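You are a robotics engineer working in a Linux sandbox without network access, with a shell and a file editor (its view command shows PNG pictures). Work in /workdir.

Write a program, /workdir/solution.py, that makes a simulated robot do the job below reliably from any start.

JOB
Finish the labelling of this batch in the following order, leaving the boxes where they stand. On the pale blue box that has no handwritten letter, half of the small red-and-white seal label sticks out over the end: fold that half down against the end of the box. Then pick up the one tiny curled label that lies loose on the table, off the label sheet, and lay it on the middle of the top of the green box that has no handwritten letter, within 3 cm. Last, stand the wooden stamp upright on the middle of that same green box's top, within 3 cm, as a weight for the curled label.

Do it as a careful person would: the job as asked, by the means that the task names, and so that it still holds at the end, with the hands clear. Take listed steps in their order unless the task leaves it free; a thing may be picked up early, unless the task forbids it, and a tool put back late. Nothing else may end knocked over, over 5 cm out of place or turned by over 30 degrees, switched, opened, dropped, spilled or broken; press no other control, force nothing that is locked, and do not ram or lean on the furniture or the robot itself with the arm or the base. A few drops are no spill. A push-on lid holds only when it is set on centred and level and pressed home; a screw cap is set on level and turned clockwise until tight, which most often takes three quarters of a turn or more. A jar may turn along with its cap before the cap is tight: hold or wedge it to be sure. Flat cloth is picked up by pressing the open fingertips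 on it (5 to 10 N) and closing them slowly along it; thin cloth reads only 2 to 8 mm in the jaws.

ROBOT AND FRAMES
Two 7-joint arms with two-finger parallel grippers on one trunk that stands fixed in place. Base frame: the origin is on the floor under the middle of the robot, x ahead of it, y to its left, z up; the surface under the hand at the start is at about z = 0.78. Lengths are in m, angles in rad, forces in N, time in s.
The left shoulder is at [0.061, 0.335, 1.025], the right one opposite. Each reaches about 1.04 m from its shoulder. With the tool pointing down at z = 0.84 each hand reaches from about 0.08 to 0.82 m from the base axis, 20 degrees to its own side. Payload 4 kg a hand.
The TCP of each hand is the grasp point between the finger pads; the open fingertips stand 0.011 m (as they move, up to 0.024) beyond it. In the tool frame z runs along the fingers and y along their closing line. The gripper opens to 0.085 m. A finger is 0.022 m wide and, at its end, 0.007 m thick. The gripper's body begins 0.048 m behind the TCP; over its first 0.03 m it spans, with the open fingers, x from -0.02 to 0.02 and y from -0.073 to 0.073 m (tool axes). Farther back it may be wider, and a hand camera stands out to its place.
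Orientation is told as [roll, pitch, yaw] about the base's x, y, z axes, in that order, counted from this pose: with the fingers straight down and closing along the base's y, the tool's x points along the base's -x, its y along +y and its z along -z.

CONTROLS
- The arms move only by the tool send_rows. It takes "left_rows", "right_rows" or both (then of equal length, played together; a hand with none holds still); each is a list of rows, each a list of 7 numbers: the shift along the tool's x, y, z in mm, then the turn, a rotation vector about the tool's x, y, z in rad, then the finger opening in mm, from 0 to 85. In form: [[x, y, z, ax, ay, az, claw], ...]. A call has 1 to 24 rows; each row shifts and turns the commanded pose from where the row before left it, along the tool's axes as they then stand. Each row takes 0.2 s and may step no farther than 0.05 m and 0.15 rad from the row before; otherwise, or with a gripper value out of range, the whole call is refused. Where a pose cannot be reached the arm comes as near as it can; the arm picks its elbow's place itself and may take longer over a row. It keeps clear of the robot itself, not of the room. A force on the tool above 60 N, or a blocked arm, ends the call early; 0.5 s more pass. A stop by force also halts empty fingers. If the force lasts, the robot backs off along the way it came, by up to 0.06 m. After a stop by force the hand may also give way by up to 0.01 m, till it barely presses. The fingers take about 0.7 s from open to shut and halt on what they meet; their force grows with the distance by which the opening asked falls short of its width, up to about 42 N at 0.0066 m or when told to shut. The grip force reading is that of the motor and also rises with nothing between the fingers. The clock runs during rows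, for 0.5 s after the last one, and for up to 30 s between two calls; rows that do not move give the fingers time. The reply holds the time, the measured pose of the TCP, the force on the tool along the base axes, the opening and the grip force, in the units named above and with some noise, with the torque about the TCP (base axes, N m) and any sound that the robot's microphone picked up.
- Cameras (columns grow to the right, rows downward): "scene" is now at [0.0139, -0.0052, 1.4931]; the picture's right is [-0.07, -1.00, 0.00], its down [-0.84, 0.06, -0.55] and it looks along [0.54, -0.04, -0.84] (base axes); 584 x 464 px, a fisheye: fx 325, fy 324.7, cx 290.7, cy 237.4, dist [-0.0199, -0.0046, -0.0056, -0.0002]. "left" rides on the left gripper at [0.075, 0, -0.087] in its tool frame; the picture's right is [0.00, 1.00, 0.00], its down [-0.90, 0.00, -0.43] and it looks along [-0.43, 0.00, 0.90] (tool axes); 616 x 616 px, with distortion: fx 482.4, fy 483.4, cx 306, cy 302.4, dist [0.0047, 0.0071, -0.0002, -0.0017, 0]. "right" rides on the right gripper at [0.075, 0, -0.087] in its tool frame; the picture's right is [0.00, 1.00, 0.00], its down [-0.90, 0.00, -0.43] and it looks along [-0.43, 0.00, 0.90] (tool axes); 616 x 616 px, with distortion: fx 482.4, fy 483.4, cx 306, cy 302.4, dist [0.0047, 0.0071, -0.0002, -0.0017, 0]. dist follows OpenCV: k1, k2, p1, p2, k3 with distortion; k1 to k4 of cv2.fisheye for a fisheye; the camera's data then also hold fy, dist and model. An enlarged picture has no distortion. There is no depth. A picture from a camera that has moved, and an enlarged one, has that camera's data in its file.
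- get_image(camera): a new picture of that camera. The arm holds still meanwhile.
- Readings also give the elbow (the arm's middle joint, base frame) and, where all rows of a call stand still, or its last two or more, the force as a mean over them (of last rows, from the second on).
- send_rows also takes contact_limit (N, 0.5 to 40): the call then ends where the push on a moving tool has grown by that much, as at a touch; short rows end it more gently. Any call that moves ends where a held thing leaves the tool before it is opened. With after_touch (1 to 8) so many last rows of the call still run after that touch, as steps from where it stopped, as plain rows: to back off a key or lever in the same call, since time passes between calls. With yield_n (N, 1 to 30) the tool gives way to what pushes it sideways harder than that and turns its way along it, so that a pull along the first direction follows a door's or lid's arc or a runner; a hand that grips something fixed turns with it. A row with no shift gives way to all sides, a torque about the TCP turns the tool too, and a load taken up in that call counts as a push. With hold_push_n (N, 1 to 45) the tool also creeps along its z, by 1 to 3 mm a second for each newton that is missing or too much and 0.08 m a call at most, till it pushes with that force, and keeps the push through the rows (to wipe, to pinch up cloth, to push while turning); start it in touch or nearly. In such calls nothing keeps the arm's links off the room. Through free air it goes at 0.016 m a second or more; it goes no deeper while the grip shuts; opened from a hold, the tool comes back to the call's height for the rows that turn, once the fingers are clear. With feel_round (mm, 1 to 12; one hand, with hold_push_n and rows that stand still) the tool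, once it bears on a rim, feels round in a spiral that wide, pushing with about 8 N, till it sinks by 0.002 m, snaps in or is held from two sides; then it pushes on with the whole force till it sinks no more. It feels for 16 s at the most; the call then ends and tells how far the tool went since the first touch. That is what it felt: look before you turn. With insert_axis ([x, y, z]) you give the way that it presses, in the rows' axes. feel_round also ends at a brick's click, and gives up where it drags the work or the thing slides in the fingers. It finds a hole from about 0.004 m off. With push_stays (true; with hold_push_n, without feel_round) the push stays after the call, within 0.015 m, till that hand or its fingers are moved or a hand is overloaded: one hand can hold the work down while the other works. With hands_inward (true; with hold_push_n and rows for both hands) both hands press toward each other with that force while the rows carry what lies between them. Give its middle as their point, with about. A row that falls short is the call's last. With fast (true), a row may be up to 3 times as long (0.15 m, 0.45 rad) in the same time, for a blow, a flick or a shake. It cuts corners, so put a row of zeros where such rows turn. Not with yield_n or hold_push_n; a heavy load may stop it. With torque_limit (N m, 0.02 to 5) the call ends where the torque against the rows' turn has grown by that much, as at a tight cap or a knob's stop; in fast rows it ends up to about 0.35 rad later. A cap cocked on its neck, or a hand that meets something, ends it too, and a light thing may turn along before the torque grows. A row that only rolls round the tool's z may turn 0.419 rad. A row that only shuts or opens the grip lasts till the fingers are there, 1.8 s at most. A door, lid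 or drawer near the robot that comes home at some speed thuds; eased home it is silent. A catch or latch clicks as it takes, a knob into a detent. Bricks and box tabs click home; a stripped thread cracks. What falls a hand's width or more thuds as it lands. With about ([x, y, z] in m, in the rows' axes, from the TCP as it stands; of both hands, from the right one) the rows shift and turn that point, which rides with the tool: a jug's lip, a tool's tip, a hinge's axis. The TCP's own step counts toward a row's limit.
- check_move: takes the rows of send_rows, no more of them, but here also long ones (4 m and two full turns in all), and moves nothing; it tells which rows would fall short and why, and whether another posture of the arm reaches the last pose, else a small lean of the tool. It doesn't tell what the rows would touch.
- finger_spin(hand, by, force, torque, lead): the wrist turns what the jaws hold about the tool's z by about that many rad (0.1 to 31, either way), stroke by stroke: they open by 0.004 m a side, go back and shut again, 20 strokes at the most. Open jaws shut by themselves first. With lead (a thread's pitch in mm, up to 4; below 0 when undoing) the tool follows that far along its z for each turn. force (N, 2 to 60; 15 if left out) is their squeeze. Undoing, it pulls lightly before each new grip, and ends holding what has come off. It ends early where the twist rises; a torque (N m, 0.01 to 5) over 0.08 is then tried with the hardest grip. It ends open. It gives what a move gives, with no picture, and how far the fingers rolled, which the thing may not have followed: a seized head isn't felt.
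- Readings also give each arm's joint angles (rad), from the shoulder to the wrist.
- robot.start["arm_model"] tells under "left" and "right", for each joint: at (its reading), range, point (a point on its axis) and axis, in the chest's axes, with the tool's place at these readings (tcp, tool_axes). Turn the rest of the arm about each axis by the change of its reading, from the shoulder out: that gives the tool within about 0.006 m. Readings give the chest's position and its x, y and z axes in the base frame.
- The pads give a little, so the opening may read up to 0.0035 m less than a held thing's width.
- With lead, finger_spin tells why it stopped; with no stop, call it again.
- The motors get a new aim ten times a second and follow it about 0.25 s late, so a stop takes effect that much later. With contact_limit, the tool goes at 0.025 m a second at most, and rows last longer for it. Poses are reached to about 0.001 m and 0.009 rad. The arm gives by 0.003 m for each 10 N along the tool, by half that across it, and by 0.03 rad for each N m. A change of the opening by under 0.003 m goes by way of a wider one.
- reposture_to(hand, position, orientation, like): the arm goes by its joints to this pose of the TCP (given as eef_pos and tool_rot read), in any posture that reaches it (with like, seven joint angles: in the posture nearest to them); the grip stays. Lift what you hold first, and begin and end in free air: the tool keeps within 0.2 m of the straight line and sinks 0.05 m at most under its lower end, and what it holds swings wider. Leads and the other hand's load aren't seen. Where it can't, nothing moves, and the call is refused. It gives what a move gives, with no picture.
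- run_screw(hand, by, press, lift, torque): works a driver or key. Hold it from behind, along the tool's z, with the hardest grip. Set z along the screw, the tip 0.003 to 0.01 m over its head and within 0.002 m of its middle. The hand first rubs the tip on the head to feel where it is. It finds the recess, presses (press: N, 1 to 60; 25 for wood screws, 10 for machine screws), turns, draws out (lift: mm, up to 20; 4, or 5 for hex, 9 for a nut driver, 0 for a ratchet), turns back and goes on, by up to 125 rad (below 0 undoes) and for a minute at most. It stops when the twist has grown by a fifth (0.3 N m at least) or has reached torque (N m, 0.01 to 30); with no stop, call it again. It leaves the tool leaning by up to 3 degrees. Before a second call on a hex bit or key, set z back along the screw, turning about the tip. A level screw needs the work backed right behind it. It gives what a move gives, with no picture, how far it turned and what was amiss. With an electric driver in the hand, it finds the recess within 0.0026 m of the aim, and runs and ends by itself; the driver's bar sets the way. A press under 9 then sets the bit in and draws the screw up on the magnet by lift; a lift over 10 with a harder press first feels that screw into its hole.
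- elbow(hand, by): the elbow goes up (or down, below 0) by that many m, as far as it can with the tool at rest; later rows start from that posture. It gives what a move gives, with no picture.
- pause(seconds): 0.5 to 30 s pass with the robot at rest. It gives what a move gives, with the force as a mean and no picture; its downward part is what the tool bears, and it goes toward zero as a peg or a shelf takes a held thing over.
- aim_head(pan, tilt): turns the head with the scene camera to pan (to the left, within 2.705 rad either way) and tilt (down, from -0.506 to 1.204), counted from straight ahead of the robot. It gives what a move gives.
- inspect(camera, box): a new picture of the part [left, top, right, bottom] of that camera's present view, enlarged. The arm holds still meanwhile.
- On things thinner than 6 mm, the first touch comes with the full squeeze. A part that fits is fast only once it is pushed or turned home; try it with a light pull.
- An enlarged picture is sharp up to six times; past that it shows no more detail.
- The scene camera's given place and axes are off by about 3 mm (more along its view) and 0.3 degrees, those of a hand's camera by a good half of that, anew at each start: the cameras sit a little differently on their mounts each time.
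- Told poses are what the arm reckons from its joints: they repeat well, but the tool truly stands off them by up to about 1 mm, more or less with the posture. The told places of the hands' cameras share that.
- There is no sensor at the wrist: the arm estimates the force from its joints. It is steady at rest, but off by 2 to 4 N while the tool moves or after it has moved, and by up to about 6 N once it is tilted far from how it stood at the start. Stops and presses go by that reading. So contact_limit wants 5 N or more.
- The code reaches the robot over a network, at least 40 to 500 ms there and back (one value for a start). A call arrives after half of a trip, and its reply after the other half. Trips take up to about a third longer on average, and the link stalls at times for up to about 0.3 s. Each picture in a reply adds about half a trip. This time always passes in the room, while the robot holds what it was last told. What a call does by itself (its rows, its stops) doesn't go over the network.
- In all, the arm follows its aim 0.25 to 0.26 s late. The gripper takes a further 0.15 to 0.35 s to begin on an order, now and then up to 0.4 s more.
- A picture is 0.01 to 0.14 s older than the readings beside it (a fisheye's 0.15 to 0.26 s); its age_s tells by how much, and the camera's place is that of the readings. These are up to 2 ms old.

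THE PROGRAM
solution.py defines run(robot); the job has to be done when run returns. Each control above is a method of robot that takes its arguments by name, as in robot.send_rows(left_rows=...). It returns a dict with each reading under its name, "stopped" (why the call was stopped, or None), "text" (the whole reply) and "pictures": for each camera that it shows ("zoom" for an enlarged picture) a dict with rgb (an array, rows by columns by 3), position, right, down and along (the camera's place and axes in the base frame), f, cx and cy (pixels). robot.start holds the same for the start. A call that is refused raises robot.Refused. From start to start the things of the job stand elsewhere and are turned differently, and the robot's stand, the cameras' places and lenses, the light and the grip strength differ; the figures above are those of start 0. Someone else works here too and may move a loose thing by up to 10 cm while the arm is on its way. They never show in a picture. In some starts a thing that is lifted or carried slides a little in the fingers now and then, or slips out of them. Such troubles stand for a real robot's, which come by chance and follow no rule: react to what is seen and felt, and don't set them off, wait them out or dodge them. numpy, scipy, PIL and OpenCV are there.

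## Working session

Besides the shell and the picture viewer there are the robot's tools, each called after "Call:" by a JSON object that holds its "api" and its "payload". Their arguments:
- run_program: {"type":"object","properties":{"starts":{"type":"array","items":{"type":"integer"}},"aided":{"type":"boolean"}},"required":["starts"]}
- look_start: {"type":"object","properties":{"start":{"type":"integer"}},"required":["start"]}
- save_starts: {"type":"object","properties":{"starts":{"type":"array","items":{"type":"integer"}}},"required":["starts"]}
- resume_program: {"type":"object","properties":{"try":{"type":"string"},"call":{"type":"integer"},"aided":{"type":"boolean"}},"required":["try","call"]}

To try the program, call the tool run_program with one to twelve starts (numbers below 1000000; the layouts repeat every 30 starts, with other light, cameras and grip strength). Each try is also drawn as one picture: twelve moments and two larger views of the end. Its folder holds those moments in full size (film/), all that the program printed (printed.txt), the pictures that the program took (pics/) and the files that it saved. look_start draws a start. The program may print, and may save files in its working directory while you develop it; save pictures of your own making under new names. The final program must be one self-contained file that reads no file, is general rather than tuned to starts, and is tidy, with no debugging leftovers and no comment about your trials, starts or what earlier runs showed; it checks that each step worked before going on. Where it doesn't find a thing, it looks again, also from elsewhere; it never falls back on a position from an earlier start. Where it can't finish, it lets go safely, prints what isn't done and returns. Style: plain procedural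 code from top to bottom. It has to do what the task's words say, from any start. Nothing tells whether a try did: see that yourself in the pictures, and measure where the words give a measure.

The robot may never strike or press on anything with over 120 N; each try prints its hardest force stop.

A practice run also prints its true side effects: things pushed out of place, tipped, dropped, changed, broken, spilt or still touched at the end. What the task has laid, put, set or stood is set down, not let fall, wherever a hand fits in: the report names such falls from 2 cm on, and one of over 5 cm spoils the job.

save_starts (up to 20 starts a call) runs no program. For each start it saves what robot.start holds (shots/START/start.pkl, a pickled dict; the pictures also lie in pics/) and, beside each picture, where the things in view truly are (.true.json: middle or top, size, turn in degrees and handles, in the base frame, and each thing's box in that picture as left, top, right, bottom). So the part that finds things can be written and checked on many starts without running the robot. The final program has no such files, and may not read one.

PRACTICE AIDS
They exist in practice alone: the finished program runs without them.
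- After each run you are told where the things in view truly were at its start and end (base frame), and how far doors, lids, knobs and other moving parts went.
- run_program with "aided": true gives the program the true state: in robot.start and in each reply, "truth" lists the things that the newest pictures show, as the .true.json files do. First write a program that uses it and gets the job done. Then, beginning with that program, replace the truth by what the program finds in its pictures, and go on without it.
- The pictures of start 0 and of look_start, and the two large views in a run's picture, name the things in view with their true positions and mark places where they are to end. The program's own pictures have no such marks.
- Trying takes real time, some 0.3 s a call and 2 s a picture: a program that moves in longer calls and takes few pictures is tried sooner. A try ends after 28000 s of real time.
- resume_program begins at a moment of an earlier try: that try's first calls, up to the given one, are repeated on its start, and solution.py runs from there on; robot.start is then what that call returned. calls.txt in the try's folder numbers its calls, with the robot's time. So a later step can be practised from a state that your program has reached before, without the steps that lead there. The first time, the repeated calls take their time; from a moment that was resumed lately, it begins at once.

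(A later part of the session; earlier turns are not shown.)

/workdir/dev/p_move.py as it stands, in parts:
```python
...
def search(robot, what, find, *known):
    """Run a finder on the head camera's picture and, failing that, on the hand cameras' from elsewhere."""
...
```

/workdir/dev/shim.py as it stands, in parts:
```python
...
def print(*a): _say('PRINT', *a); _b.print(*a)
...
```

Call:
{"api": "run_program", "payload": {"starts": [40000,40112,40204,40295,40387,40478,40570,40662,40753,40845,40936,41038]}}

```text
start 40000: the program ran to its end; ended at 135 s after 99 calls; force stops 0; side effects: none; picture: runs/034_start40000/film.png
truly, at the start (base frame, m): seal end of the loosely sealed speaker box middle [0.807, -0.271, 0.907], turned to 22.0 degrees (shut 0.0, open 90.0); curled stray label middle [0.738, 0.128, 0.78], turned 115.0 degrees; face of the half-sealed charger box top [0.716, 0.03, 0.816], turned 2.0 degrees; rubber stamp middle [0.757, -0.223, 0.819], turned -90.0 degrees; seal label middle [0.805, -0.271, 0.899], turned 95.0 degrees; flap of the loosely sealed speaker box middle [0.807, -0.272, 0.874], turned to -0.0 degrees (shut 0.0, open 70.0); seal label middle [0.807, -0.182, 0.899], turned 94.0 degrees; seal end of the sealed speaker box marked f middle [0.811, -0.182, 0.903], turned to 90.0 degrees (shut 0.0, open 90.0); rear flap of the half-sealed charger box middle [0.713, 0.104, 0.796], turned to 0.0 degrees (shut 0.0, open 70.0); flap of the sealed speaker box marked f middle [0.808, -0.181, 0.874], turned to -0.0 degrees (shut 0.0, open 70.0); half-sealed charger box middle [0.716, 0.03, 0.798], turned 2.0 degrees; seal label middle [0.807, -0.269, 0.837], turned 96.0 degrees
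truly, at the end (base frame, m): curled stray label middle [0.712, 0.03, 0.816], turned 112.0 degrees; face of the half-sealed charger box top [0.716, 0.03, 0.816], turned 2.0 degrees; rubber stamp middle [0.719, 0.031, 0.855], turned -70.0 degrees
truly, parts that move: seal end of the loosely sealed speaker box turns from 0 (shut) to 90 (open) degrees: 22 at the start, 22 to 90.2 on the way, 90.1 at the end; flap of the loosely sealed speaker box turns from 0 (shut) to 70 (open) degrees: -0 at the start, -0 to -0 on the way, -0 at the end; seal end of the sealed speaker box marked f turns from 0 (shut) to 90 (open) degrees: 90 at the start, 90 to 90 on the way, 90 at the end; rear flap of the half-sealed charger box turns from 0 (shut) to 70 (open) degrees: 0 at the start, 0 to 0 on the way, 0 at the end; flap of the sealed speaker box marked f turns from 0 (shut) to 70 (open) degrees: -0 at the start, -0 to -0 on the way, -0 at the end; flap of the sealed speaker box marked e turns from 0 (shut) to 70 (open) degrees: 0 at the start, 0 to 0 on the way, 0 at the end; flap of the sealed speaker box marked d turns from 0 (shut) to 70 (open) degrees: 0 at the start, 0 to 0 on the way, 0 at the end; flap of the half-sealed charger box turns from 0 (shut) to 70 (open) degrees: 0 at the start, 0 to 0 on the way, 0 at the end
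The job is done.

start 40112: the program ran to its end; ended at 143 s after 99 calls; force stops 0; side effects: none; picture: runs/034_start40112/film.png
truly, at the start (base frame, m): seal end of the loosely sealed speaker box middle [0.807, -0.121, 0.907], turned to 22.0 degrees (shut 0.0, open 90.0); curled stray label middle [0.738, 0.278, 0.78], turned 115.0 degrees; face of the half-sealed charger box top [0.716, 0.18, 0.816], turned 2.0 degrees; rubber stamp middle [0.732, -0.07, 0.819], turned -90.0 degrees; half-sealed charger box middle [0.716, 0.18, 0.798], turned 2.0 degrees; flap of the half-sealed charger box middle [0.719, 0.106, 0.797], turned to 0.0 degrees (shut 0.0, open 70.0)
truly, at the end (base frame, m): curled stray label middle [0.714, 0.182, 0.816], turned 112.0 degrees; face of the half-sealed charger box top [0.716, 0.18, 0.816], turned 2.0 degrees; rubber stamp middle [0.722, 0.186, 0.855], turned -73.0 degrees
truly, parts that move: seal end of the loosely sealed speaker box turns from 0 (shut) to 90 (open) degrees: 22 at the start, 22 to 90.5 on the way, 90.3 at the end; flap of the half-sealed charger box turns from 0 (shut) to 70 (open) degrees: 0 at the start, 0 to 0 on the way, 0 at the end; flap of the loosely sealed speaker box turns from 0 (shut) to 70 (open) degrees: -0 at the start, -0 to -0 on the way, -0 at the end; seal end of the sealed speaker box marked f turns from 0 (shut) to 90 (open) degrees: 90 at the start, 90 to 90 on the way, 90 at the end; flap of the sealed speaker box marked f turns from 0 (shut) to 70 (open) degrees: -0 at the start, -0 to -0 on the way, -0 at the end; flap of the sealed speaker box marked e turns from 0 (shut) to 70 (open) degrees: 0 at the start, 0 to 0 on the way, 0 at the end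; flap of the sealed speaker box marked d turns from 0 (shut) to 70 (open) degrees: 0 at the start, 0 to 0 on the way, 0 at the end; flap of the sealed charger box marked c turns from 0 (shut) to 70 (open) degrees: 0 at the start, 0 to 0 on the way, 0 at the end
The job is done.

start 40204: the program ran to its end; ended at 134 s after 98 calls; force stops 0; side effects: none; picture: runs/034_start40204/film.png
truly, at the start (base frame, m): seal end of the loosely sealed speaker box middle [0.807, -0.271, 0.907], turned to 22.0 degrees (shut 0.0, open 90.0); curled stray label middle [0.738, 0.128, 0.78], turned 115.0 degrees; face of the half-sealed charger box top [0.716, 0.03, 0.816], turned 2.0 degrees; rubber stamp middle [0.522, -0.383, 0.819], turned -90.0 degrees; half-sealed charger box middle [0.716, 0.03, 0.798], turned 2.0 degrees; seal label middle [0.805, -0.271, 0.899], turned 95.0 degrees; seal label middle [0.807, -0.182, 0.899], turned 94.0 degrees; flap of the loosely sealed speaker box middle [0.807, -0.272, 0.874], turned to -0.0 degrees (shut 0.0, open 70.0); seal end of the sealed speaker box marked f middle [0.811, -0.182, 0.903], turned to 90.0 degrees (shut 0.0, open 90.0); flap of the half-sealed charger box middle [0.719, -0.044, 0.797], turned to 0.0 degrees (shut 0.0, open 70.0); flap of the sealed speaker box marked f middle [0.808, -0.181, 0.874], turned to -0.0 degrees (shut 0.0, open 70.0); curled stray label end middle [0.744, 0.131, 0.784], turned to -64.0 degrees (shut 0.0, open 90.0); seal label middle [0.807, -0.269, 0.837], turned 96.0 degrees; seal label middle [0.807, -0.179, 0.837], turned 97.0 degrees; flap of the sealed speaker box marked e middle [0.808, -0.266, 0.812], turned to 0.0 degrees (shut 0.0, open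 70.0); flap of the sealed speaker box marked d middle [0.809, -0.18, 0.812], turned to 0.0 degrees (shut 0.0, open 70.0)
truly, at the end (base frame, m): curled stray label middle [0.713, 0.029, 0.816], turned 111.0 degrees; face of the half-sealed charger box top [0.717, 0.031, 0.816], turned 2.0 degrees; rubber stamp middle [0.719, 0.03, 0.855], turned -55.0 degrees
truly, parts that move: seal end of the loosely sealed speaker box turns from 0 (shut) to 90 (open) degrees: 22 at the start, 22 to 90.2 on the way, 90.2 at the end; flap of the loosely sealed speaker box turns from 0 (shut) to 70 (open) degrees: -0 at the start, -0 to -0 on the way, -0 at the end; seal end of the sealed speaker box marked f turns from 0 (shut) to 90 (open) degrees: 90 at the start, 90 to 90 on the way, 90 at the end; flap of the half-sealed charger box turns from 0 (shut) to 70 (open) degrees: 0 at the start, 0 to 0 on the way, 0 at the end; flap of the sealed speaker box marked f turns from 0 (shut) to 70 (open) degrees: -0 at the start, -0 to -0 on the way, -0 at the end; curled stray label end turns from 0 (shut) to 90 (open) degrees: -64 at the start, -90.7 to 0.2 on the way, -0.1 at the end; flap of the sealed speaker box marked e turns from 0 (shut) to 70 (open) degrees: 0 at the start, 0 to 0 on the way, 0 at the end; flap of the sealed speaker box marked d turns from 0 (shut) to 70 (open) degrees: 0 at the start, 0 to 0 on the way, 0 at the end
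The job is done.

start 40295: the program ran to its end; ended at 140 s after 98 calls; force stops 0; side effects: none; picture: runs/034_start40295/film.png
truly, at the start (base frame, m): seal end of the loosely sealed speaker box middle [0.807, -0.321, 0.907], turned to 22.0 degrees (shut 0.0, open 90.0); curled stray label middle [0.738, 0.078, 0.78], turned 115.0 degrees; face of the half-sealed charger box top [0.716, -0.02, 0.816], turned 2.0 degrees; rubber stamp middle [0.501, -0.324, 0.819], turned -90.0 degrees; rear flap of the half-sealed charger box middle [0.713, 0.054, 0.796], turned to 0.0 degrees (shut 0.0, open 70.0); half-sealed charger box middle [0.716, -0.02, 0.798], turned 2.0 degrees; curled stray label end middle [0.744, 0.081, 0.784], turned to -64.0 degrees (shut 0.0, open 90.0); label sheet middle [0.806, 0.125, 0.78], turned -83.0 degrees; seal label middle [0.798, -0.108, 0.82], turned -83.0 degrees
truly, at the end (base frame, m): curled stray label middle [0.714, -0.021, 0.816], turned 111.0 degrees; face of the half-sealed charger box top [0.716, -0.02, 0.816], turned 2.0 degrees; rubber stamp middle [0.72, -0.019, 0.855], turned -66.0 degrees; flap of the loosely sealed speaker box middle [0.807, -0.322, 0.874], turned to -0.0 degrees (shut 0.0, open 70.0)
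truly, parts that move: seal end of the loosely sealed speaker box turns from 0 (shut) to 90 (open) degrees: 22 at the start, 22 to 90.2 on the way, 90.1 at the end; rear flap of the half-sealed charger box turns from 0 (shut) to 70 (open) degrees: 0 at the start, 0 to 0 on the way, 0 at the end; curled stray label end turns from 0 (shut) to 90 (open) degrees: -64 at the start, -93.9 to 0.1 on the way, -0.1 at the end; flap of the loosely sealed speaker box turns from 0 (shut) to 70 (open) degrees: -0 at the start, -0 to -0 on the way, -0 at the end; seal end of the sealed speaker box marked f turns from 0 (shut) to 90 (open) degrees: 90 at the start, 90 to 90 on the way, 90 at the end; flap of the sealed speaker box marked f turns from 0 (shut) to 70 (open) degrees: -0 at the start, -0 to -0 on the way, -0 at the end; flap of the sealed speaker box marked e turns from 0 (shut) to 70 (open) degrees: 0 at the start, 0 to 0 on the way, 0 at the end; flap of the sealed speaker box marked d turns from 0 (shut) to 70 (open) degrees: 0 at the start, 0 to 0 on the way, 0 at the end
The job is done.

start 40387: the program ran to its end; ended at 145 s after 99 calls; force stops 0; side effects: none; picture: runs/034_start40387/film.png
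truly, at the start (base frame, m): curled stray label middle [0.588, 0.078, 0.78], turned 115.0 degrees; face of the half-sealed charger box top [0.566, -0.02, 0.816], turned 2.0 degrees; rubber stamp middle [0.335, -0.109, 0.819], turned -90.0 degrees; rear flap of the half-sealed charger box middle [0.563, 0.054, 0.796], turned to 0.0 degrees (shut 0.0, open 70.0); half-sealed charger box middle [0.566, -0.02, 0.798], turned 2.0 degrees; curled stray label end middle [0.594, 0.081, 0.784], turned to -64.0 degrees (shut 0.0, open 90.0); label sheet middle [0.656, 0.125, 0.78], turned -83.0 degrees; flap of the sealed charger box marked c middle [0.652, -0.122, 0.832], turned to 0.0 degrees (shut 0.0, open 70.0); second strip of backing paper middle [0.688, 0.129, 0.78], turned to -4.0 degrees (shut 0.0, open 100.0); seal end of the sealed charger box marked b middle [0.651, -0.119, 0.816], turned to 90.3 degrees (shut 0.0, open 90.0); seal label middle [0.646, -0.119, 0.811], turned 97.0 degrees; end of the label in the sixth column of the first  middle [0.701, 0.125, 0.781], turned to -0.0 degrees (shut 0.0, open 90.0); end of the label in the fifth column of the first  middle [0.699, 0.138, 0.781], turned to -0.0 degrees (shut 0.0, open 90.0); end of the label in the eighth column of the first middle [0.704, 0.098, 0.781], turned to -0.0 degrees (shut 0.0, open 90.0); end of the label in the fourth column of the first middle [0.697, 0.151, 0.781], turned to -0.0 degrees (shut 0.0, open 90.0); end of the label in the ninth column of the first  middle [0.706, 0.084, 0.781], turned to -0.0 degrees (shut 0.0, open 90.0)
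truly, at the end (base frame, m): curled stray label middle [0.568, -0.018, 0.816], turned 112.0 degrees; face of the half-sealed charger box top [0.566, -0.02, 0.816], turned 2.0 degrees; rubber stamp middle [0.575, -0.015, 0.855], turned -98.0 degrees; flap of the loosely sealed speaker box middle [0.657, -0.322, 0.874], turned to -0.0 degrees (shut 0.0, open 70.0); flap of the sealed speaker box marked e middle [0.658, -0.316, 0.812], turned to 0.0 degrees (shut 0.0, open 70.0); loosely sealed speaker box middle [0.722, -0.316, 0.872], turned -85.0 degrees; flap of the sealed speaker box marked f middle [0.658, -0.231, 0.874], turned to -0.0 degrees (shut 0.0, open 70.0); sealed speaker box marked e middle [0.723, -0.31, 0.811], turned -84.0 degrees; flap of the sealed speaker box marked d middle [0.659, -0.23, 0.812], turned to 0.0 degrees (shut 0.0, open 70.0)
truly, parts that move: rear flap of the half-sealed charger box turns from 0 (shut) to 70 (open) degrees: 0 at the start, 0 to 0 on the way, 0 at the end; curled stray label end turns from 0 (shut) to 90 (open) degrees: -64 at the start, -100 to -3.1 on the way, -5.2 at the end; flap of the sealed charger box marked c turns from 0 (shut) to 70 (open) degrees: 0 at the start, 0 to 0 on the way, 0 at the end; second strip of backing paper turns from 0 (shut) to 100 (open) degrees: -4 at the start, -4 to -4 on the way, -4 at the end; seal end of the sealed charger box marked b turns from 0 (shut) to 90 (open) degrees: 90.3 at the start, 90.3 to 90.3 on the way, 90.3 at the end; end of the label in the sixth column of the first  turns from 0 (shut) to 90 (open) degrees: -0 at the start, -0 to -0 on the way, -0 at the end; end of the label in the fifth column of the first  turns from 0 (shut) to 90 (open) degrees: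 -0 at the start, -0 to -0 on the way, -0 at the end; end of the label in the eighth column of the first turns from 0 (shut) to 90 (open) degrees: -0 at the start, -0 to -0 on the way, -0 at the end
The job is done.

start 40478: the program ran to its end; ended at 153 s after 99 calls; force stops 0; side effects: none; picture: runs/034_start40478/film.png
truly, at the start (base frame, m): seal end of the loosely sealed speaker box middle [0.757, -0.321, 0.907], turned to 22.0 degrees (shut 0.0, open 90.0); curled stray label middle [0.688, 0.078, 0.78], turned 115.0 degrees; face of the half-sealed charger box top [0.666, -0.02, 0.816], turned 2.0 degrees; rubber stamp middle [0.596, -0.236, 0.819], turned -90.0 degrees; rear flap of the half-sealed charger box middle [0.663, 0.054, 0.796], turned to 0.0 degrees (shut 0.0, open 70.0); half-sealed charger box middle [0.666, -0.02, 0.798], turned 2.0 degrees; curled stray label end middle [0.694, 0.081, 0.784], turned to -64.0 degrees (shut 0.0, open 90.0); flap of the half-sealed charger box middle [0.669, -0.094, 0.797], turned to 0.0 degrees (shut 0.0, open 70.0); seal label middle [0.757, -0.232, 0.899], turned 94.0 degrees; seal label middle [0.671, -0.096, 0.785], turned 2.0 degrees; seal end of the sealed speaker box marked f middle [0.761, -0.232, 0.903], turned to 90.0 degrees (shut 0.0, open 90.0); seal label middle [0.755, -0.321, 0.899], turned 95.0 degrees
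truly, at the end (base frame, m): curled stray label middle [0.67, -0.018, 0.816], turned 116.0 degrees; face of the half-sealed charger box top [0.669, -0.019, 0.816], turned 3.0 degrees; rubber stamp middle [0.678, -0.015, 0.855], turned -73.0 degrees; flap of the loosely sealed speaker box middle [0.757, -0.322, 0.874], turned to -0.0 degrees (shut 0.0, open 70.0); flap of the sealed speaker box marked e middle [0.758, -0.316, 0.812], turned to 0.0 degrees (shut 0.0, open 70.0)
truly, parts that move: seal end of the loosely sealed speaker box turns from 0 (shut) to 90 (open) degrees: 22 at the start, 22 to 90 on the way, 90 at the end; rear flap of the half-sealed charger box turns from 0 (shut) to 70 (open) degrees: 0 at the start, 0 to 0 on the way, 0 at the end; curled stray label end turns from 0 (shut) to 90 (open) degrees: -64 at the start, -101.3 to 0.4 on the way, -0.1 at the end; flap of the half-sealed charger box turns from 0 (shut) to 70 (open) degrees: 0 at the start, 0 to 0 on the way, 0 at the end; seal end of the sealed speaker box marked f turns from 0 (shut) to 90 (open) degrees: 90 at the start, 90 to 90 on the way, 90 at the end; flap of the loosely sealed speaker box turns from 0 (shut) to 70 (open) degrees: -0 at the start, -0 to -0 on the way, -0 at the end; flap of the sealed speaker box marked e turns from 0 (shut) to 70 (open) degrees: 0 at the start, 0 to 0 on the way, 0 at the end; flap of the sealed speaker box marked f turns from 0 (shut) to 70 (open) degrees: -0 at the start, -0 to -0 on the way, -0 at the end
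The job is done.

start 40570: the program ran to its end; ended at 143 s after 99 calls; force stops 0; side effects: none; picture: runs/034_start40570/film.png
truly, at the start (base frame, m): curled stray label middle [0.738, 0.128, 0.78], turned 115.0 degrees; face of the half-sealed charger box top [0.716, 0.03, 0.816], turned 2.0 degrees; rubber stamp middle [0.757, -0.223, 0.819], turned -90.0 degrees; seal label middle [0.805, -0.271, 0.899], turned 95.0 degrees; half-sealed charger box middle [0.716, 0.03, 0.798], turned 2.0 degrees; flap of the loosely sealed speaker box middle [0.807, -0.272, 0.874], turned to -0.0 degrees (shut 0.0, open 70.0); seal label middle [0.807, -0.182, 0.899], turned 94.0 degrees; flap of the half-sealed charger box middle [0.719, -0.044, 0.797], turned to 0.0 degrees (shut 0.0, open 70.0); seal label middle [0.807, -0.269, 0.837], turned 96.0 degrees; flap of the sealed speaker box marked f middle [0.808, -0.181, 0.874], turned to -0.0 degrees (shut 0.0, open 70.0)
truly, at the end (base frame, m): curled stray label middle [0.712, 0.031, 0.816], turned 111.0 degrees; face of the half-sealed charger box top [0.716, 0.03, 0.816], turned 2.0 degrees; rubber stamp middle [0.718, 0.034, 0.855], turned -70.0 degrees
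truly, parts that move: flap of the loosely sealed speaker box turns from 0 (shut) to 70 (open) degrees: -0 at the start, -0 to -0 on the way, -0 at the end; flap of the half-sealed charger box turns from 0 (shut) to 70 (open) degrees: 0 at the start, 0 to 0 on the way, 0 at the end; flap of the sealed speaker box marked f turns from 0 (shut) to 70 (open) degrees: -0 at the start, -0 to -0 on the way, -0 at the end; seal end of the loosely sealed speaker box turns from 0 (shut) to 90 (open) degrees: 22 at the start, 22 to 90 on the way, 90 at the end; flap of the sealed speaker box marked e turns from 0 (shut) to 70 (open) degrees: 0 at the start, 0 to 0 on the way, 0 at the end; flap of the sealed speaker box marked d turns from 0 (shut) to 70 (open) degrees: 0 at the start, 0 to 0 on the way, 0 at the end; flap of the sealed charger box marked c turns from 0 (shut) to 70 (open) degrees: 0 at the start, 0 to 0 on the way, 0 at the end; seal end of the sealed speaker box marked f turns from 0 (shut) to 90 (open) degrees: 90 at the start, 90 to 90 on the way, 90 at the end
The job is done.

start 40662: the program ran to its end; ended at 155 s after 99 calls; force stops 0; side effects: none; picture: runs/034_start40662/film.png
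truly, at the start (base frame, m): seal end of the loosely sealed speaker box middle [0.707, -0.271, 0.907], turned to 22.0 degrees (shut 0.0, open 90.0); curled stray label middle [0.638, 0.129, 0.78], turned 115.0 degrees; face of the half-sealed charger box top [0.616, 0.03, 0.816], turned 2.0 degrees; rubber stamp middle [0.474, -0.236, 0.819], turned -90.0 degrees; half-sealed charger box middle [0.616, 0.03, 0.798], turned 2.0 degrees; seal label middle [0.705, -0.271, 0.899], turned 95.0 degrees; seal label middle [0.707, -0.182, 0.899], turned 94.0 degrees; seal end of the sealed speaker box marked f middle [0.711, -0.182, 0.903], turned to 90.0 degrees (shut 0.0, open 90.0); curled stray label end middle [0.644, 0.131, 0.784], turned to -64.0 degrees (shut 0.0, open 90.0); flap of the half-sealed charger box middle [0.619, -0.044, 0.797], turned to 0.0 degrees (shut 0.0, open 70.0); flap of the loosely sealed speaker box middle [0.707, -0.272, 0.874], turned to -0.0 degrees (shut 0.0, open 70.0); flap of the sealed speaker box marked f middle [0.708, -0.181, 0.874], turned to -0.0 degrees (shut 0.0, open 70.0); flap of the sealed charger box marked c middle [0.702, -0.071, 0.832], turned to 0.0 degrees (shut 0.0, open 70.0); seal label middle [0.707, -0.268, 0.837], turned 96.0 degrees; seal label middle [0.698, -0.058, 0.82], turned -83.0 degrees; seal label middle [0.707, -0.179, 0.837], turned 97.0 degrees
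truly, at the end (base frame, m): curled stray label middle [0.616, 0.032, 0.816], turned 114.0 degrees; face of the half-sealed charger box top [0.616, 0.03, 0.816], turned 2.0 degrees; rubber stamp middle [0.623, 0.035, 0.855], turned -69.0 degrees; flap of the loosely sealed speaker box middle [0.707, -0.272, 0.874], turned to -0.0 degrees (shut 0.0, open 70.0); flap of the sealed speaker box marked e middle [0.708, -0.266, 0.812], turned to 0.0 degrees (shut 0.0, open 70.0)
truly, parts that move: seal end of the loosely sealed speaker box turns from 0 (shut) to 90 (open) degrees: 22 at the start, 22 to 90 on the way, 90 at the end; seal end of the sealed speaker box marked f turns from 0 (shut) to 90 (open) degrees: 90 at the start, 90 to 90 on the way, 90 at the end; curled stray label end turns from 0 (shut) to 90 (open) degrees: -64 at the start, -91 to 0 on the way, 0 at the end; flap of the half-sealed charger box turns from 0 (shut) to 70 (open) degrees: 0 at the start, 0 to 0 on the way, 0 at the end; flap of the loosely sealed speaker box turns from 0 (shut) to 70 (open) degrees: -0 at the start, -0 to -0 on the way, -0 at the end; flap of the sealed speaker box marked f turns from 0 (shut) to 70 (open) degrees: -0 at the start, -0 to -0 on the way, -0 at the end; flap of the sealed charger box marked c turns from 0 (shut) to 70 (open) degrees: 0 at the start, 0 to 0 on the way, 0 at the end; flap of the sealed speaker box marked e turns from 0 (shut) to 70 (open) degrees: 0 at the start, 0 to 0 on the way, 0 at the end
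The job is done.

start 40753: the program ran to its end; ended at 186 s after 128 calls; force stops 0; side effects: none; picture: runs/034_start40753/film.png
truly, at the start (base frame, m): curled stray label middle [0.738, 0.178, 0.78], turned 115.0 degrees; face of the half-sealed charger box top [0.716, 0.08, 0.816], turned 2.0 degrees; rubber stamp middle [0.478, -0.292, 0.819], turned -90.0 degrees; half-sealed charger box middle [0.716, 0.08, 0.798], turned 2.0 degrees
truly, at the end (base frame, m): curled stray label middle [0.713, 0.08, 0.816], turned 110.0 degrees; face of the half-sealed charger box top [0.716, 0.08, 0.816], turned 2.0 degrees; rubber stamp middle [0.72, 0.081, 0.855], turned -64.0 degrees
truly, parts that move: seal end of the loosely sealed speaker box turns from 0 (shut) to 90 (open) degrees: 22 at the start, 22 to 90.3 on the way, 90.2 at the end; seal end of the sealed speaker box marked f turns from 0 (shut) to 90 (open) degrees: 90 at the start, 90 to 90 on the way, 90 at the end; flap of the loosely sealed speaker box turns from 0 (shut) to 70 (open) degrees: -0 at the start, -0 to -0 on the way, -0 at the end; flap of the sealed speaker box marked f turns from 0 (shut) to 70 (open) degrees: -0 at the start, -0 to -0 on the way, -0 at the end; flap of the sealed speaker box marked e turns from 0 (shut) to 70 (open) degrees: 0 at the start, 0 to 0 on the way, 0 at the end; flap of the sealed speaker box marked d turns from 0 (shut) to 70 (open) degrees: 0 at the start, 0 to 0 on the way, 0 at the end; flap of the sealed charger box marked c turns from 0 (shut) to 70 (open) degrees: 0 at the start, 0 to 0 on the way, 0 at the end; flap of the half-sealed charger box turns from 0 (shut) to 70 (open) degrees: 0 at the start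, 0 to 0 on the way, 0 at the end
Trouble in lay_label: stopped in row 2 (left hand): the held thing left the tool; the commanded pose is now the measured one.
The job is done.

start 40845: the program ran to its end; ended at 191 s after 117 calls; force stops 0; side effects: none; picture: runs/034_start40845/film.png
truly, at the start (base frame, m): seal end of the loosely sealed speaker box middle [0.807, -0.221, 0.907], turned to 22.0 degrees (shut 0.0, open 90.0); curled stray label middle [0.738, 0.179, 0.78], turned 115.0 degrees; face of the half-sealed charger box top [0.716, 0.08, 0.816], turned 2.0 degrees; rubber stamp middle [0.438, 0.026, 0.819], turned -90.0 degrees; half-sealed charger box middle [0.716, 0.08, 0.798], turned 2.0 degrees
truly, at the end (base frame, m): curled stray label middle [0.715, 0.079, 0.816], turned 109.0 degrees; face of the half-sealed charger box top [0.716, 0.08, 0.816], turned 2.0 degrees; rubber stamp middle [0.722, 0.082, 0.855], turned -69.0 degrees
truly, parts that move: seal end of the loosely sealed speaker box turns from 0 (shut) to 90 (open) degrees: 22 at the start, 22 to 90.1 on the way, 90.1 at the end; seal end of the sealed speaker box marked f turns from 0 (shut) to 90 (open) degrees: 90 at the start, 90 to 90 on the way, 90 at the end; flap of the loosely sealed speaker box turns from 0 (shut) to 70 (open) degrees: -0 at the start, -0 to -0 on the way, -0 at the end; flap of the sealed speaker box marked f turns from 0 (shut) to 70 (open) degrees: -0 at the start, -0 to -0 on the way, -0 at the end; flap of the sealed speaker box marked e turns from 0 (shut) to 70 (open) degrees: 0 at the start, 0 to 0 on the way, 0 at the end; flap of the sealed speaker box marked d turns from 0 (shut) to 70 (open) degrees: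 0 at the start, 0 to 0 on the way, 0 at the end; flap of the half-sealed charger box turns from 0 (shut) to 70 (open) degrees: 0 at the start, 0 to 0 on the way, 0 at the end; flap of the sealed charger box marked c turns from 0 (shut) to 70 (open) degrees: 0 at the start, 0 to 0 on the way, 0 at the end
Trouble in lay_label: stopped in row 5 (left hand): the held thing left the tool; the commanded pose is now the measured one.
The job is done.

start 40936: the program ran to its end; ended at 203 s after 126 calls; force stops 0; side effects: none; picture: runs/034_start40936/film.png
truly, at the start (base frame, m): seal end of the loosely sealed speaker box middle [0.707, -0.271, 0.907], turned to 22.0 degrees (shut 0.0, open 90.0); curled stray label middle [0.638, 0.128, 0.78], turned 115.0 degrees; face of the half-sealed charger box top [0.616, 0.03, 0.816], turned 2.0 degrees; rubber stamp middle [0.61, -0.116, 0.819], turned -90.0 degrees; seal label middle [0.705, -0.271, 0.899], turned 95.0 degrees; flap of the loosely sealed speaker box middle [0.707, -0.272, 0.874], turned to -0.0 degrees (shut 0.0, open 70.0); seal label middle [0.707, -0.182, 0.899], turned 94.0 degrees; seal end of the sealed speaker box marked f middle [0.711, -0.182, 0.903], turned to 90.0 degrees (shut 0.0, open 90.0); seal label middle [0.707, -0.269, 0.837], turned 96.0 degrees; flap of the sealed speaker box marked f middle [0.708, -0.181, 0.874], turned to -0.0 degrees (shut 0.0, open 70.0); flap of the sealed speaker box marked e middle [0.708, -0.266, 0.812], turned to 0.0 degrees (shut 0.0, open 70.0); seal label middle [0.707, -0.179, 0.837], turned 97.0 degrees; flap of the sealed speaker box marked d middle [0.709, -0.18, 0.812], turned to 0.0 degrees (shut 0.0, open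 70.0); loosely sealed speaker box middle [0.772, -0.266, 0.872], turned -85.0 degrees; half-sealed charger box middle [0.616, 0.03, 0.798], turned 2.0 degrees; sealed speaker box marked f middle [0.773, -0.176, 0.872], turned -86.0 degrees
truly, at the end (base frame, m): curled stray label middle [0.614, 0.03, 0.816], turned 91.0 degrees; face of the half-sealed charger box top [0.616, 0.03, 0.816], turned 2.0 degrees; rubber stamp middle [0.622, 0.035, 0.855], turned -83.0 degrees; flap of the loosely sealed speaker box middle [0.707, -0.272, 0.874], turned to -0.0 degrees (shut 0.0, open 70.0); flap of the sealed speaker box marked e middle [0.708, -0.266, 0.812], turned to 0.0 degrees (shut 0.0, open 70.0)
truly, parts that move: seal end of the loosely sealed speaker box turns from 0 (shut) to 90 (open) degrees: 22 at the start, 22 to 90.2 on the way, 90.1 at the end; flap of the loosely sealed speaker box turns from 0 (shut) to 70 (open) degrees: -0 at the start, -0 to -0 on the way, -0 at the end; seal end of the sealed speaker box marked f turns from 0 (shut) to 90 (open) degrees: 90 at the start, 90 to 90 on the way, 90 at the end; flap of the sealed speaker box marked f turns from 0 (shut) to 70 (open) degrees: -0 at the start, -0 to -0 on the way, -0 at the end; flap of the sealed speaker box marked e turns from 0 (shut) to 70 (open) degrees: 0 at the start, 0 to 0 on the way, 0 at the end; flap of the sealed speaker box marked d turns from 0 (shut) to 70 (open) degrees: 0 at the start, 0 to 0 on the way, 0 at the end; flap of the half-sealed charger box turns from 0 (shut) to 70 (open) degrees: 0 at the start, 0 to 0 on the way, 0 at the end; flap of the sealed charger box marked c turns from 0 (shut) to 70 (open) degrees: 0 at the start, 0 to 0 on the way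, 0 at the end
Trouble in lay_label: stopped in row 5 (left hand): the held thing left the tool; the commanded pose is now the measured one.
The job is done.

start 41038: the program ran to its end; ended at 179 s after 99 calls; force stops 0; side effects: none; picture: runs/034_start41038/film.png
truly, at the start (base frame, m): curled stray label middle [0.738, 0.178, 0.78], turned 115.0 degrees; face of the half-sealed charger box top [0.716, 0.08, 0.816], turned 2.0 degrees; rubber stamp middle [0.766, -0.24, 0.819], turned -90.0 degrees; half-sealed charger box middle [0.716, 0.08, 0.798], turned 2.0 degrees; flap of the half-sealed charger box middle [0.719, 0.006, 0.797], turned to 0.0 degrees (shut 0.0, open 70.0); curled stray label end middle [0.744, 0.181, 0.784], turned to -64.0 degrees (shut 0.0, open 90.0); seal label middle [0.798, -0.008, 0.82], turned -83.0 degrees; flap of the loosely sealed speaker box middle [0.807, -0.222, 0.874], turned to -0.0 degrees (shut 0.0, open 70.0); flap of the sealed charger box marked c middle [0.802, -0.022, 0.832], turned to 0.0 degrees (shut 0.0, open 70.0); flap of the sealed speaker box marked f middle [0.808, -0.131, 0.874], turned to -0.0 degrees (shut 0.0, open 70.0); seal label middle [0.796, -0.019, 0.811], turned 97.0 degrees; seal end of the sealed charger box marked b middle [0.801, -0.019, 0.816], turned to 90.3 degrees (shut 0.0, open 90.0); flap of the sealed charger box marked b middle [0.798, -0.019, 0.799], turned to 0.0 degrees (shut 0.0, open 70.0)
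truly, at the end (base frame, m): curled stray label middle [0.716, 0.083, 0.816], turned 108.0 degrees; face of the half-sealed charger box top [0.716, 0.08, 0.816], turned 2.0 degrees; rubber stamp middle [0.72, 0.085, 0.856], turned -66.0 degrees
truly, parts that move: flap of the half-sealed charger box turns from 0 (shut) to 70 (open) degrees: 0 at the start, 0 to 0 on the way, 0 at the end; curled stray label end turns from 0 (shut) to 90 (open) degrees: -64 at the start, -92.6 to -8.9 on the way, -9.1 at the end; flap of the loosely sealed speaker box turns from 0 (shut) to 70 (open) degrees: -0 at the start, -0 to -0 on the way, -0 at the end; flap of the sealed charger box marked c turns from 0 (shut) to 70 (open) degrees: 0 at the start, 0 to 0 on the way, 0 at the end; flap of the sealed speaker box marked f turns from 0 (shut) to 70 (open) degrees: -0 at the start, -0 to -0 on the way, -0 at the end; seal end of the sealed charger box marked b turns from 0 (shut) to 90 (open) degrees: 90.3 at the start, 90.3 to 90.3 on the way, 90.3 at the end; flap of the sealed charger box marked b turns from 0 (shut) to 70 (open) degrees: 0 at the start, 0 to 0 on the way, 0 at the end; seal end of the loosely sealed speaker box turns from 0 (shut) to 90 (open) degrees: 22 at the start, 22 to 90.2 on the way, 90.2 at the end
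The job is done.
```

```bash
cd /workdir && ls runs | tail -2 && python3 - <<'E'
import glob,re,numpy as np
for d in sorted(glob.glob('runs/034*')):
    L=open(d+'/log.txt').read().split('\n')
    q=lambda k:[float(re.search(r'float64\(([\d.]+)',l).group(1)) for l in L if l.startswith('   = '+k)]
    st=q('measure_stamp'); st=[round(max(st[i:i+4]),2) for i in range(0,len(st),4)]
    sl=[float(re.findall(r'-?\d+\.?\d*(?:e-?\d+)?',l.split('array')[1].split(']')[0])[4]) for l in L if l.startswith('   = measure_seal')]
    print(d[9:],'seal slope',round(sl[-2],2),'->',round(sl[-1],2),'label q',[round(x,2) for x in q('measure_label')],'stamp q',st,'presses',sum('press_stamp' in l for l in L),'refused',sum('REFUSED' in l for l in L))
E
grep "stamp_on_label\|press_stamp" runs/034_start40478/log.txt | sed 's/J \[.*\]//' | cut -c1-150
```

```text
034_start40936
034_start41038
start40000 seal slope 1.16 -> 0.06 label q [0.93, 0.94] stamp q [0.93, 0.9, 0.89, 0.93] presses 1 refused 0
start40112 seal slope 1.15 -> 0.07 label q [0.94, 0.93] stamp q [0.91, 0.87, 0.85, 0.92] presses 1 refused 0
start40204 seal slope 1.09 -> 0.11 label q [0.91, 0.92] stamp q [0.95, 0.93, 0.93, 0.92] presses 1 refused 0
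start40295 seal slope 1.1 -> 0.12 label q [0.92, 0.93] stamp q [0.95, 0.95, 0.94, 0.93] presses 1 refused 0
start40387 seal slope 1.2 -> 0.04 label q [0.92, 0.9] stamp q [0.92, 0.92, 0.89, 0.91] presses 1 refused 0
start40478 seal slope 1.12 -> 0.08 label q [0.92, 0.93] stamp q [0.94, 0.93, 0.92, 0.92] presses 1 refused 0
start40570 seal slope 1.11 -> 0.11 label q [0.92, 0.94] stamp q [0.94, 0.91, 0.91, 0.93] presses 1 refused 0
start40662 seal slope 1.2 -> 0.04 label q [0.95, 0.96] stamp q [0.92, 0.91, 0.93, 0.93] presses 1 refused 0
start40753 seal slope 1.08 -> 0.14 label q [0.93, 0.93, 0.93] stamp q [0.95, 0.92, 0.91, 0.93] presses 3 refused 0
start40845 seal slope 1.06 -> 0.13 label q [0.92, 0.92, 0.92] stamp q [0.94, 0.94, 0.93, 0.92] presses 1 refused 0
start40936 seal slope 1.2 -> 0.02 label q [0.92, 0.92, 0.93] stamp q [0.92, 0.91, 0.93, 0.92] presses 3 refused 0
start41038 seal slope 1.11 -> 0.1 label q [0.94, 0.96] stamp q [0.93, 0.9, 0.88, 0.93] presses 1 refused 0
86 126.9 move<set_stamp_on_label<stand_stamp r [0.665, -0.0225, 0.897] [0.019, -0.059, 0.185] F [-2.2, 1.1, -1.5] w 0.0304  
87 128.8 move<set_stamp_on_label<stand_stamp r [0.6752, -0.0162, 0.8839] [0.019, -0.059, 0.185] F [-0.6, -0.1, -0.9] w 0.0304  
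88 130.4 move<shift<press_stamp r [0.6753, -0.0162, 0.8833] [0.019, -0.059, 0.185] F [-0.9, -1.8, 0.2] w 0.0307  stopped in row 5 (right hand): the fo
```

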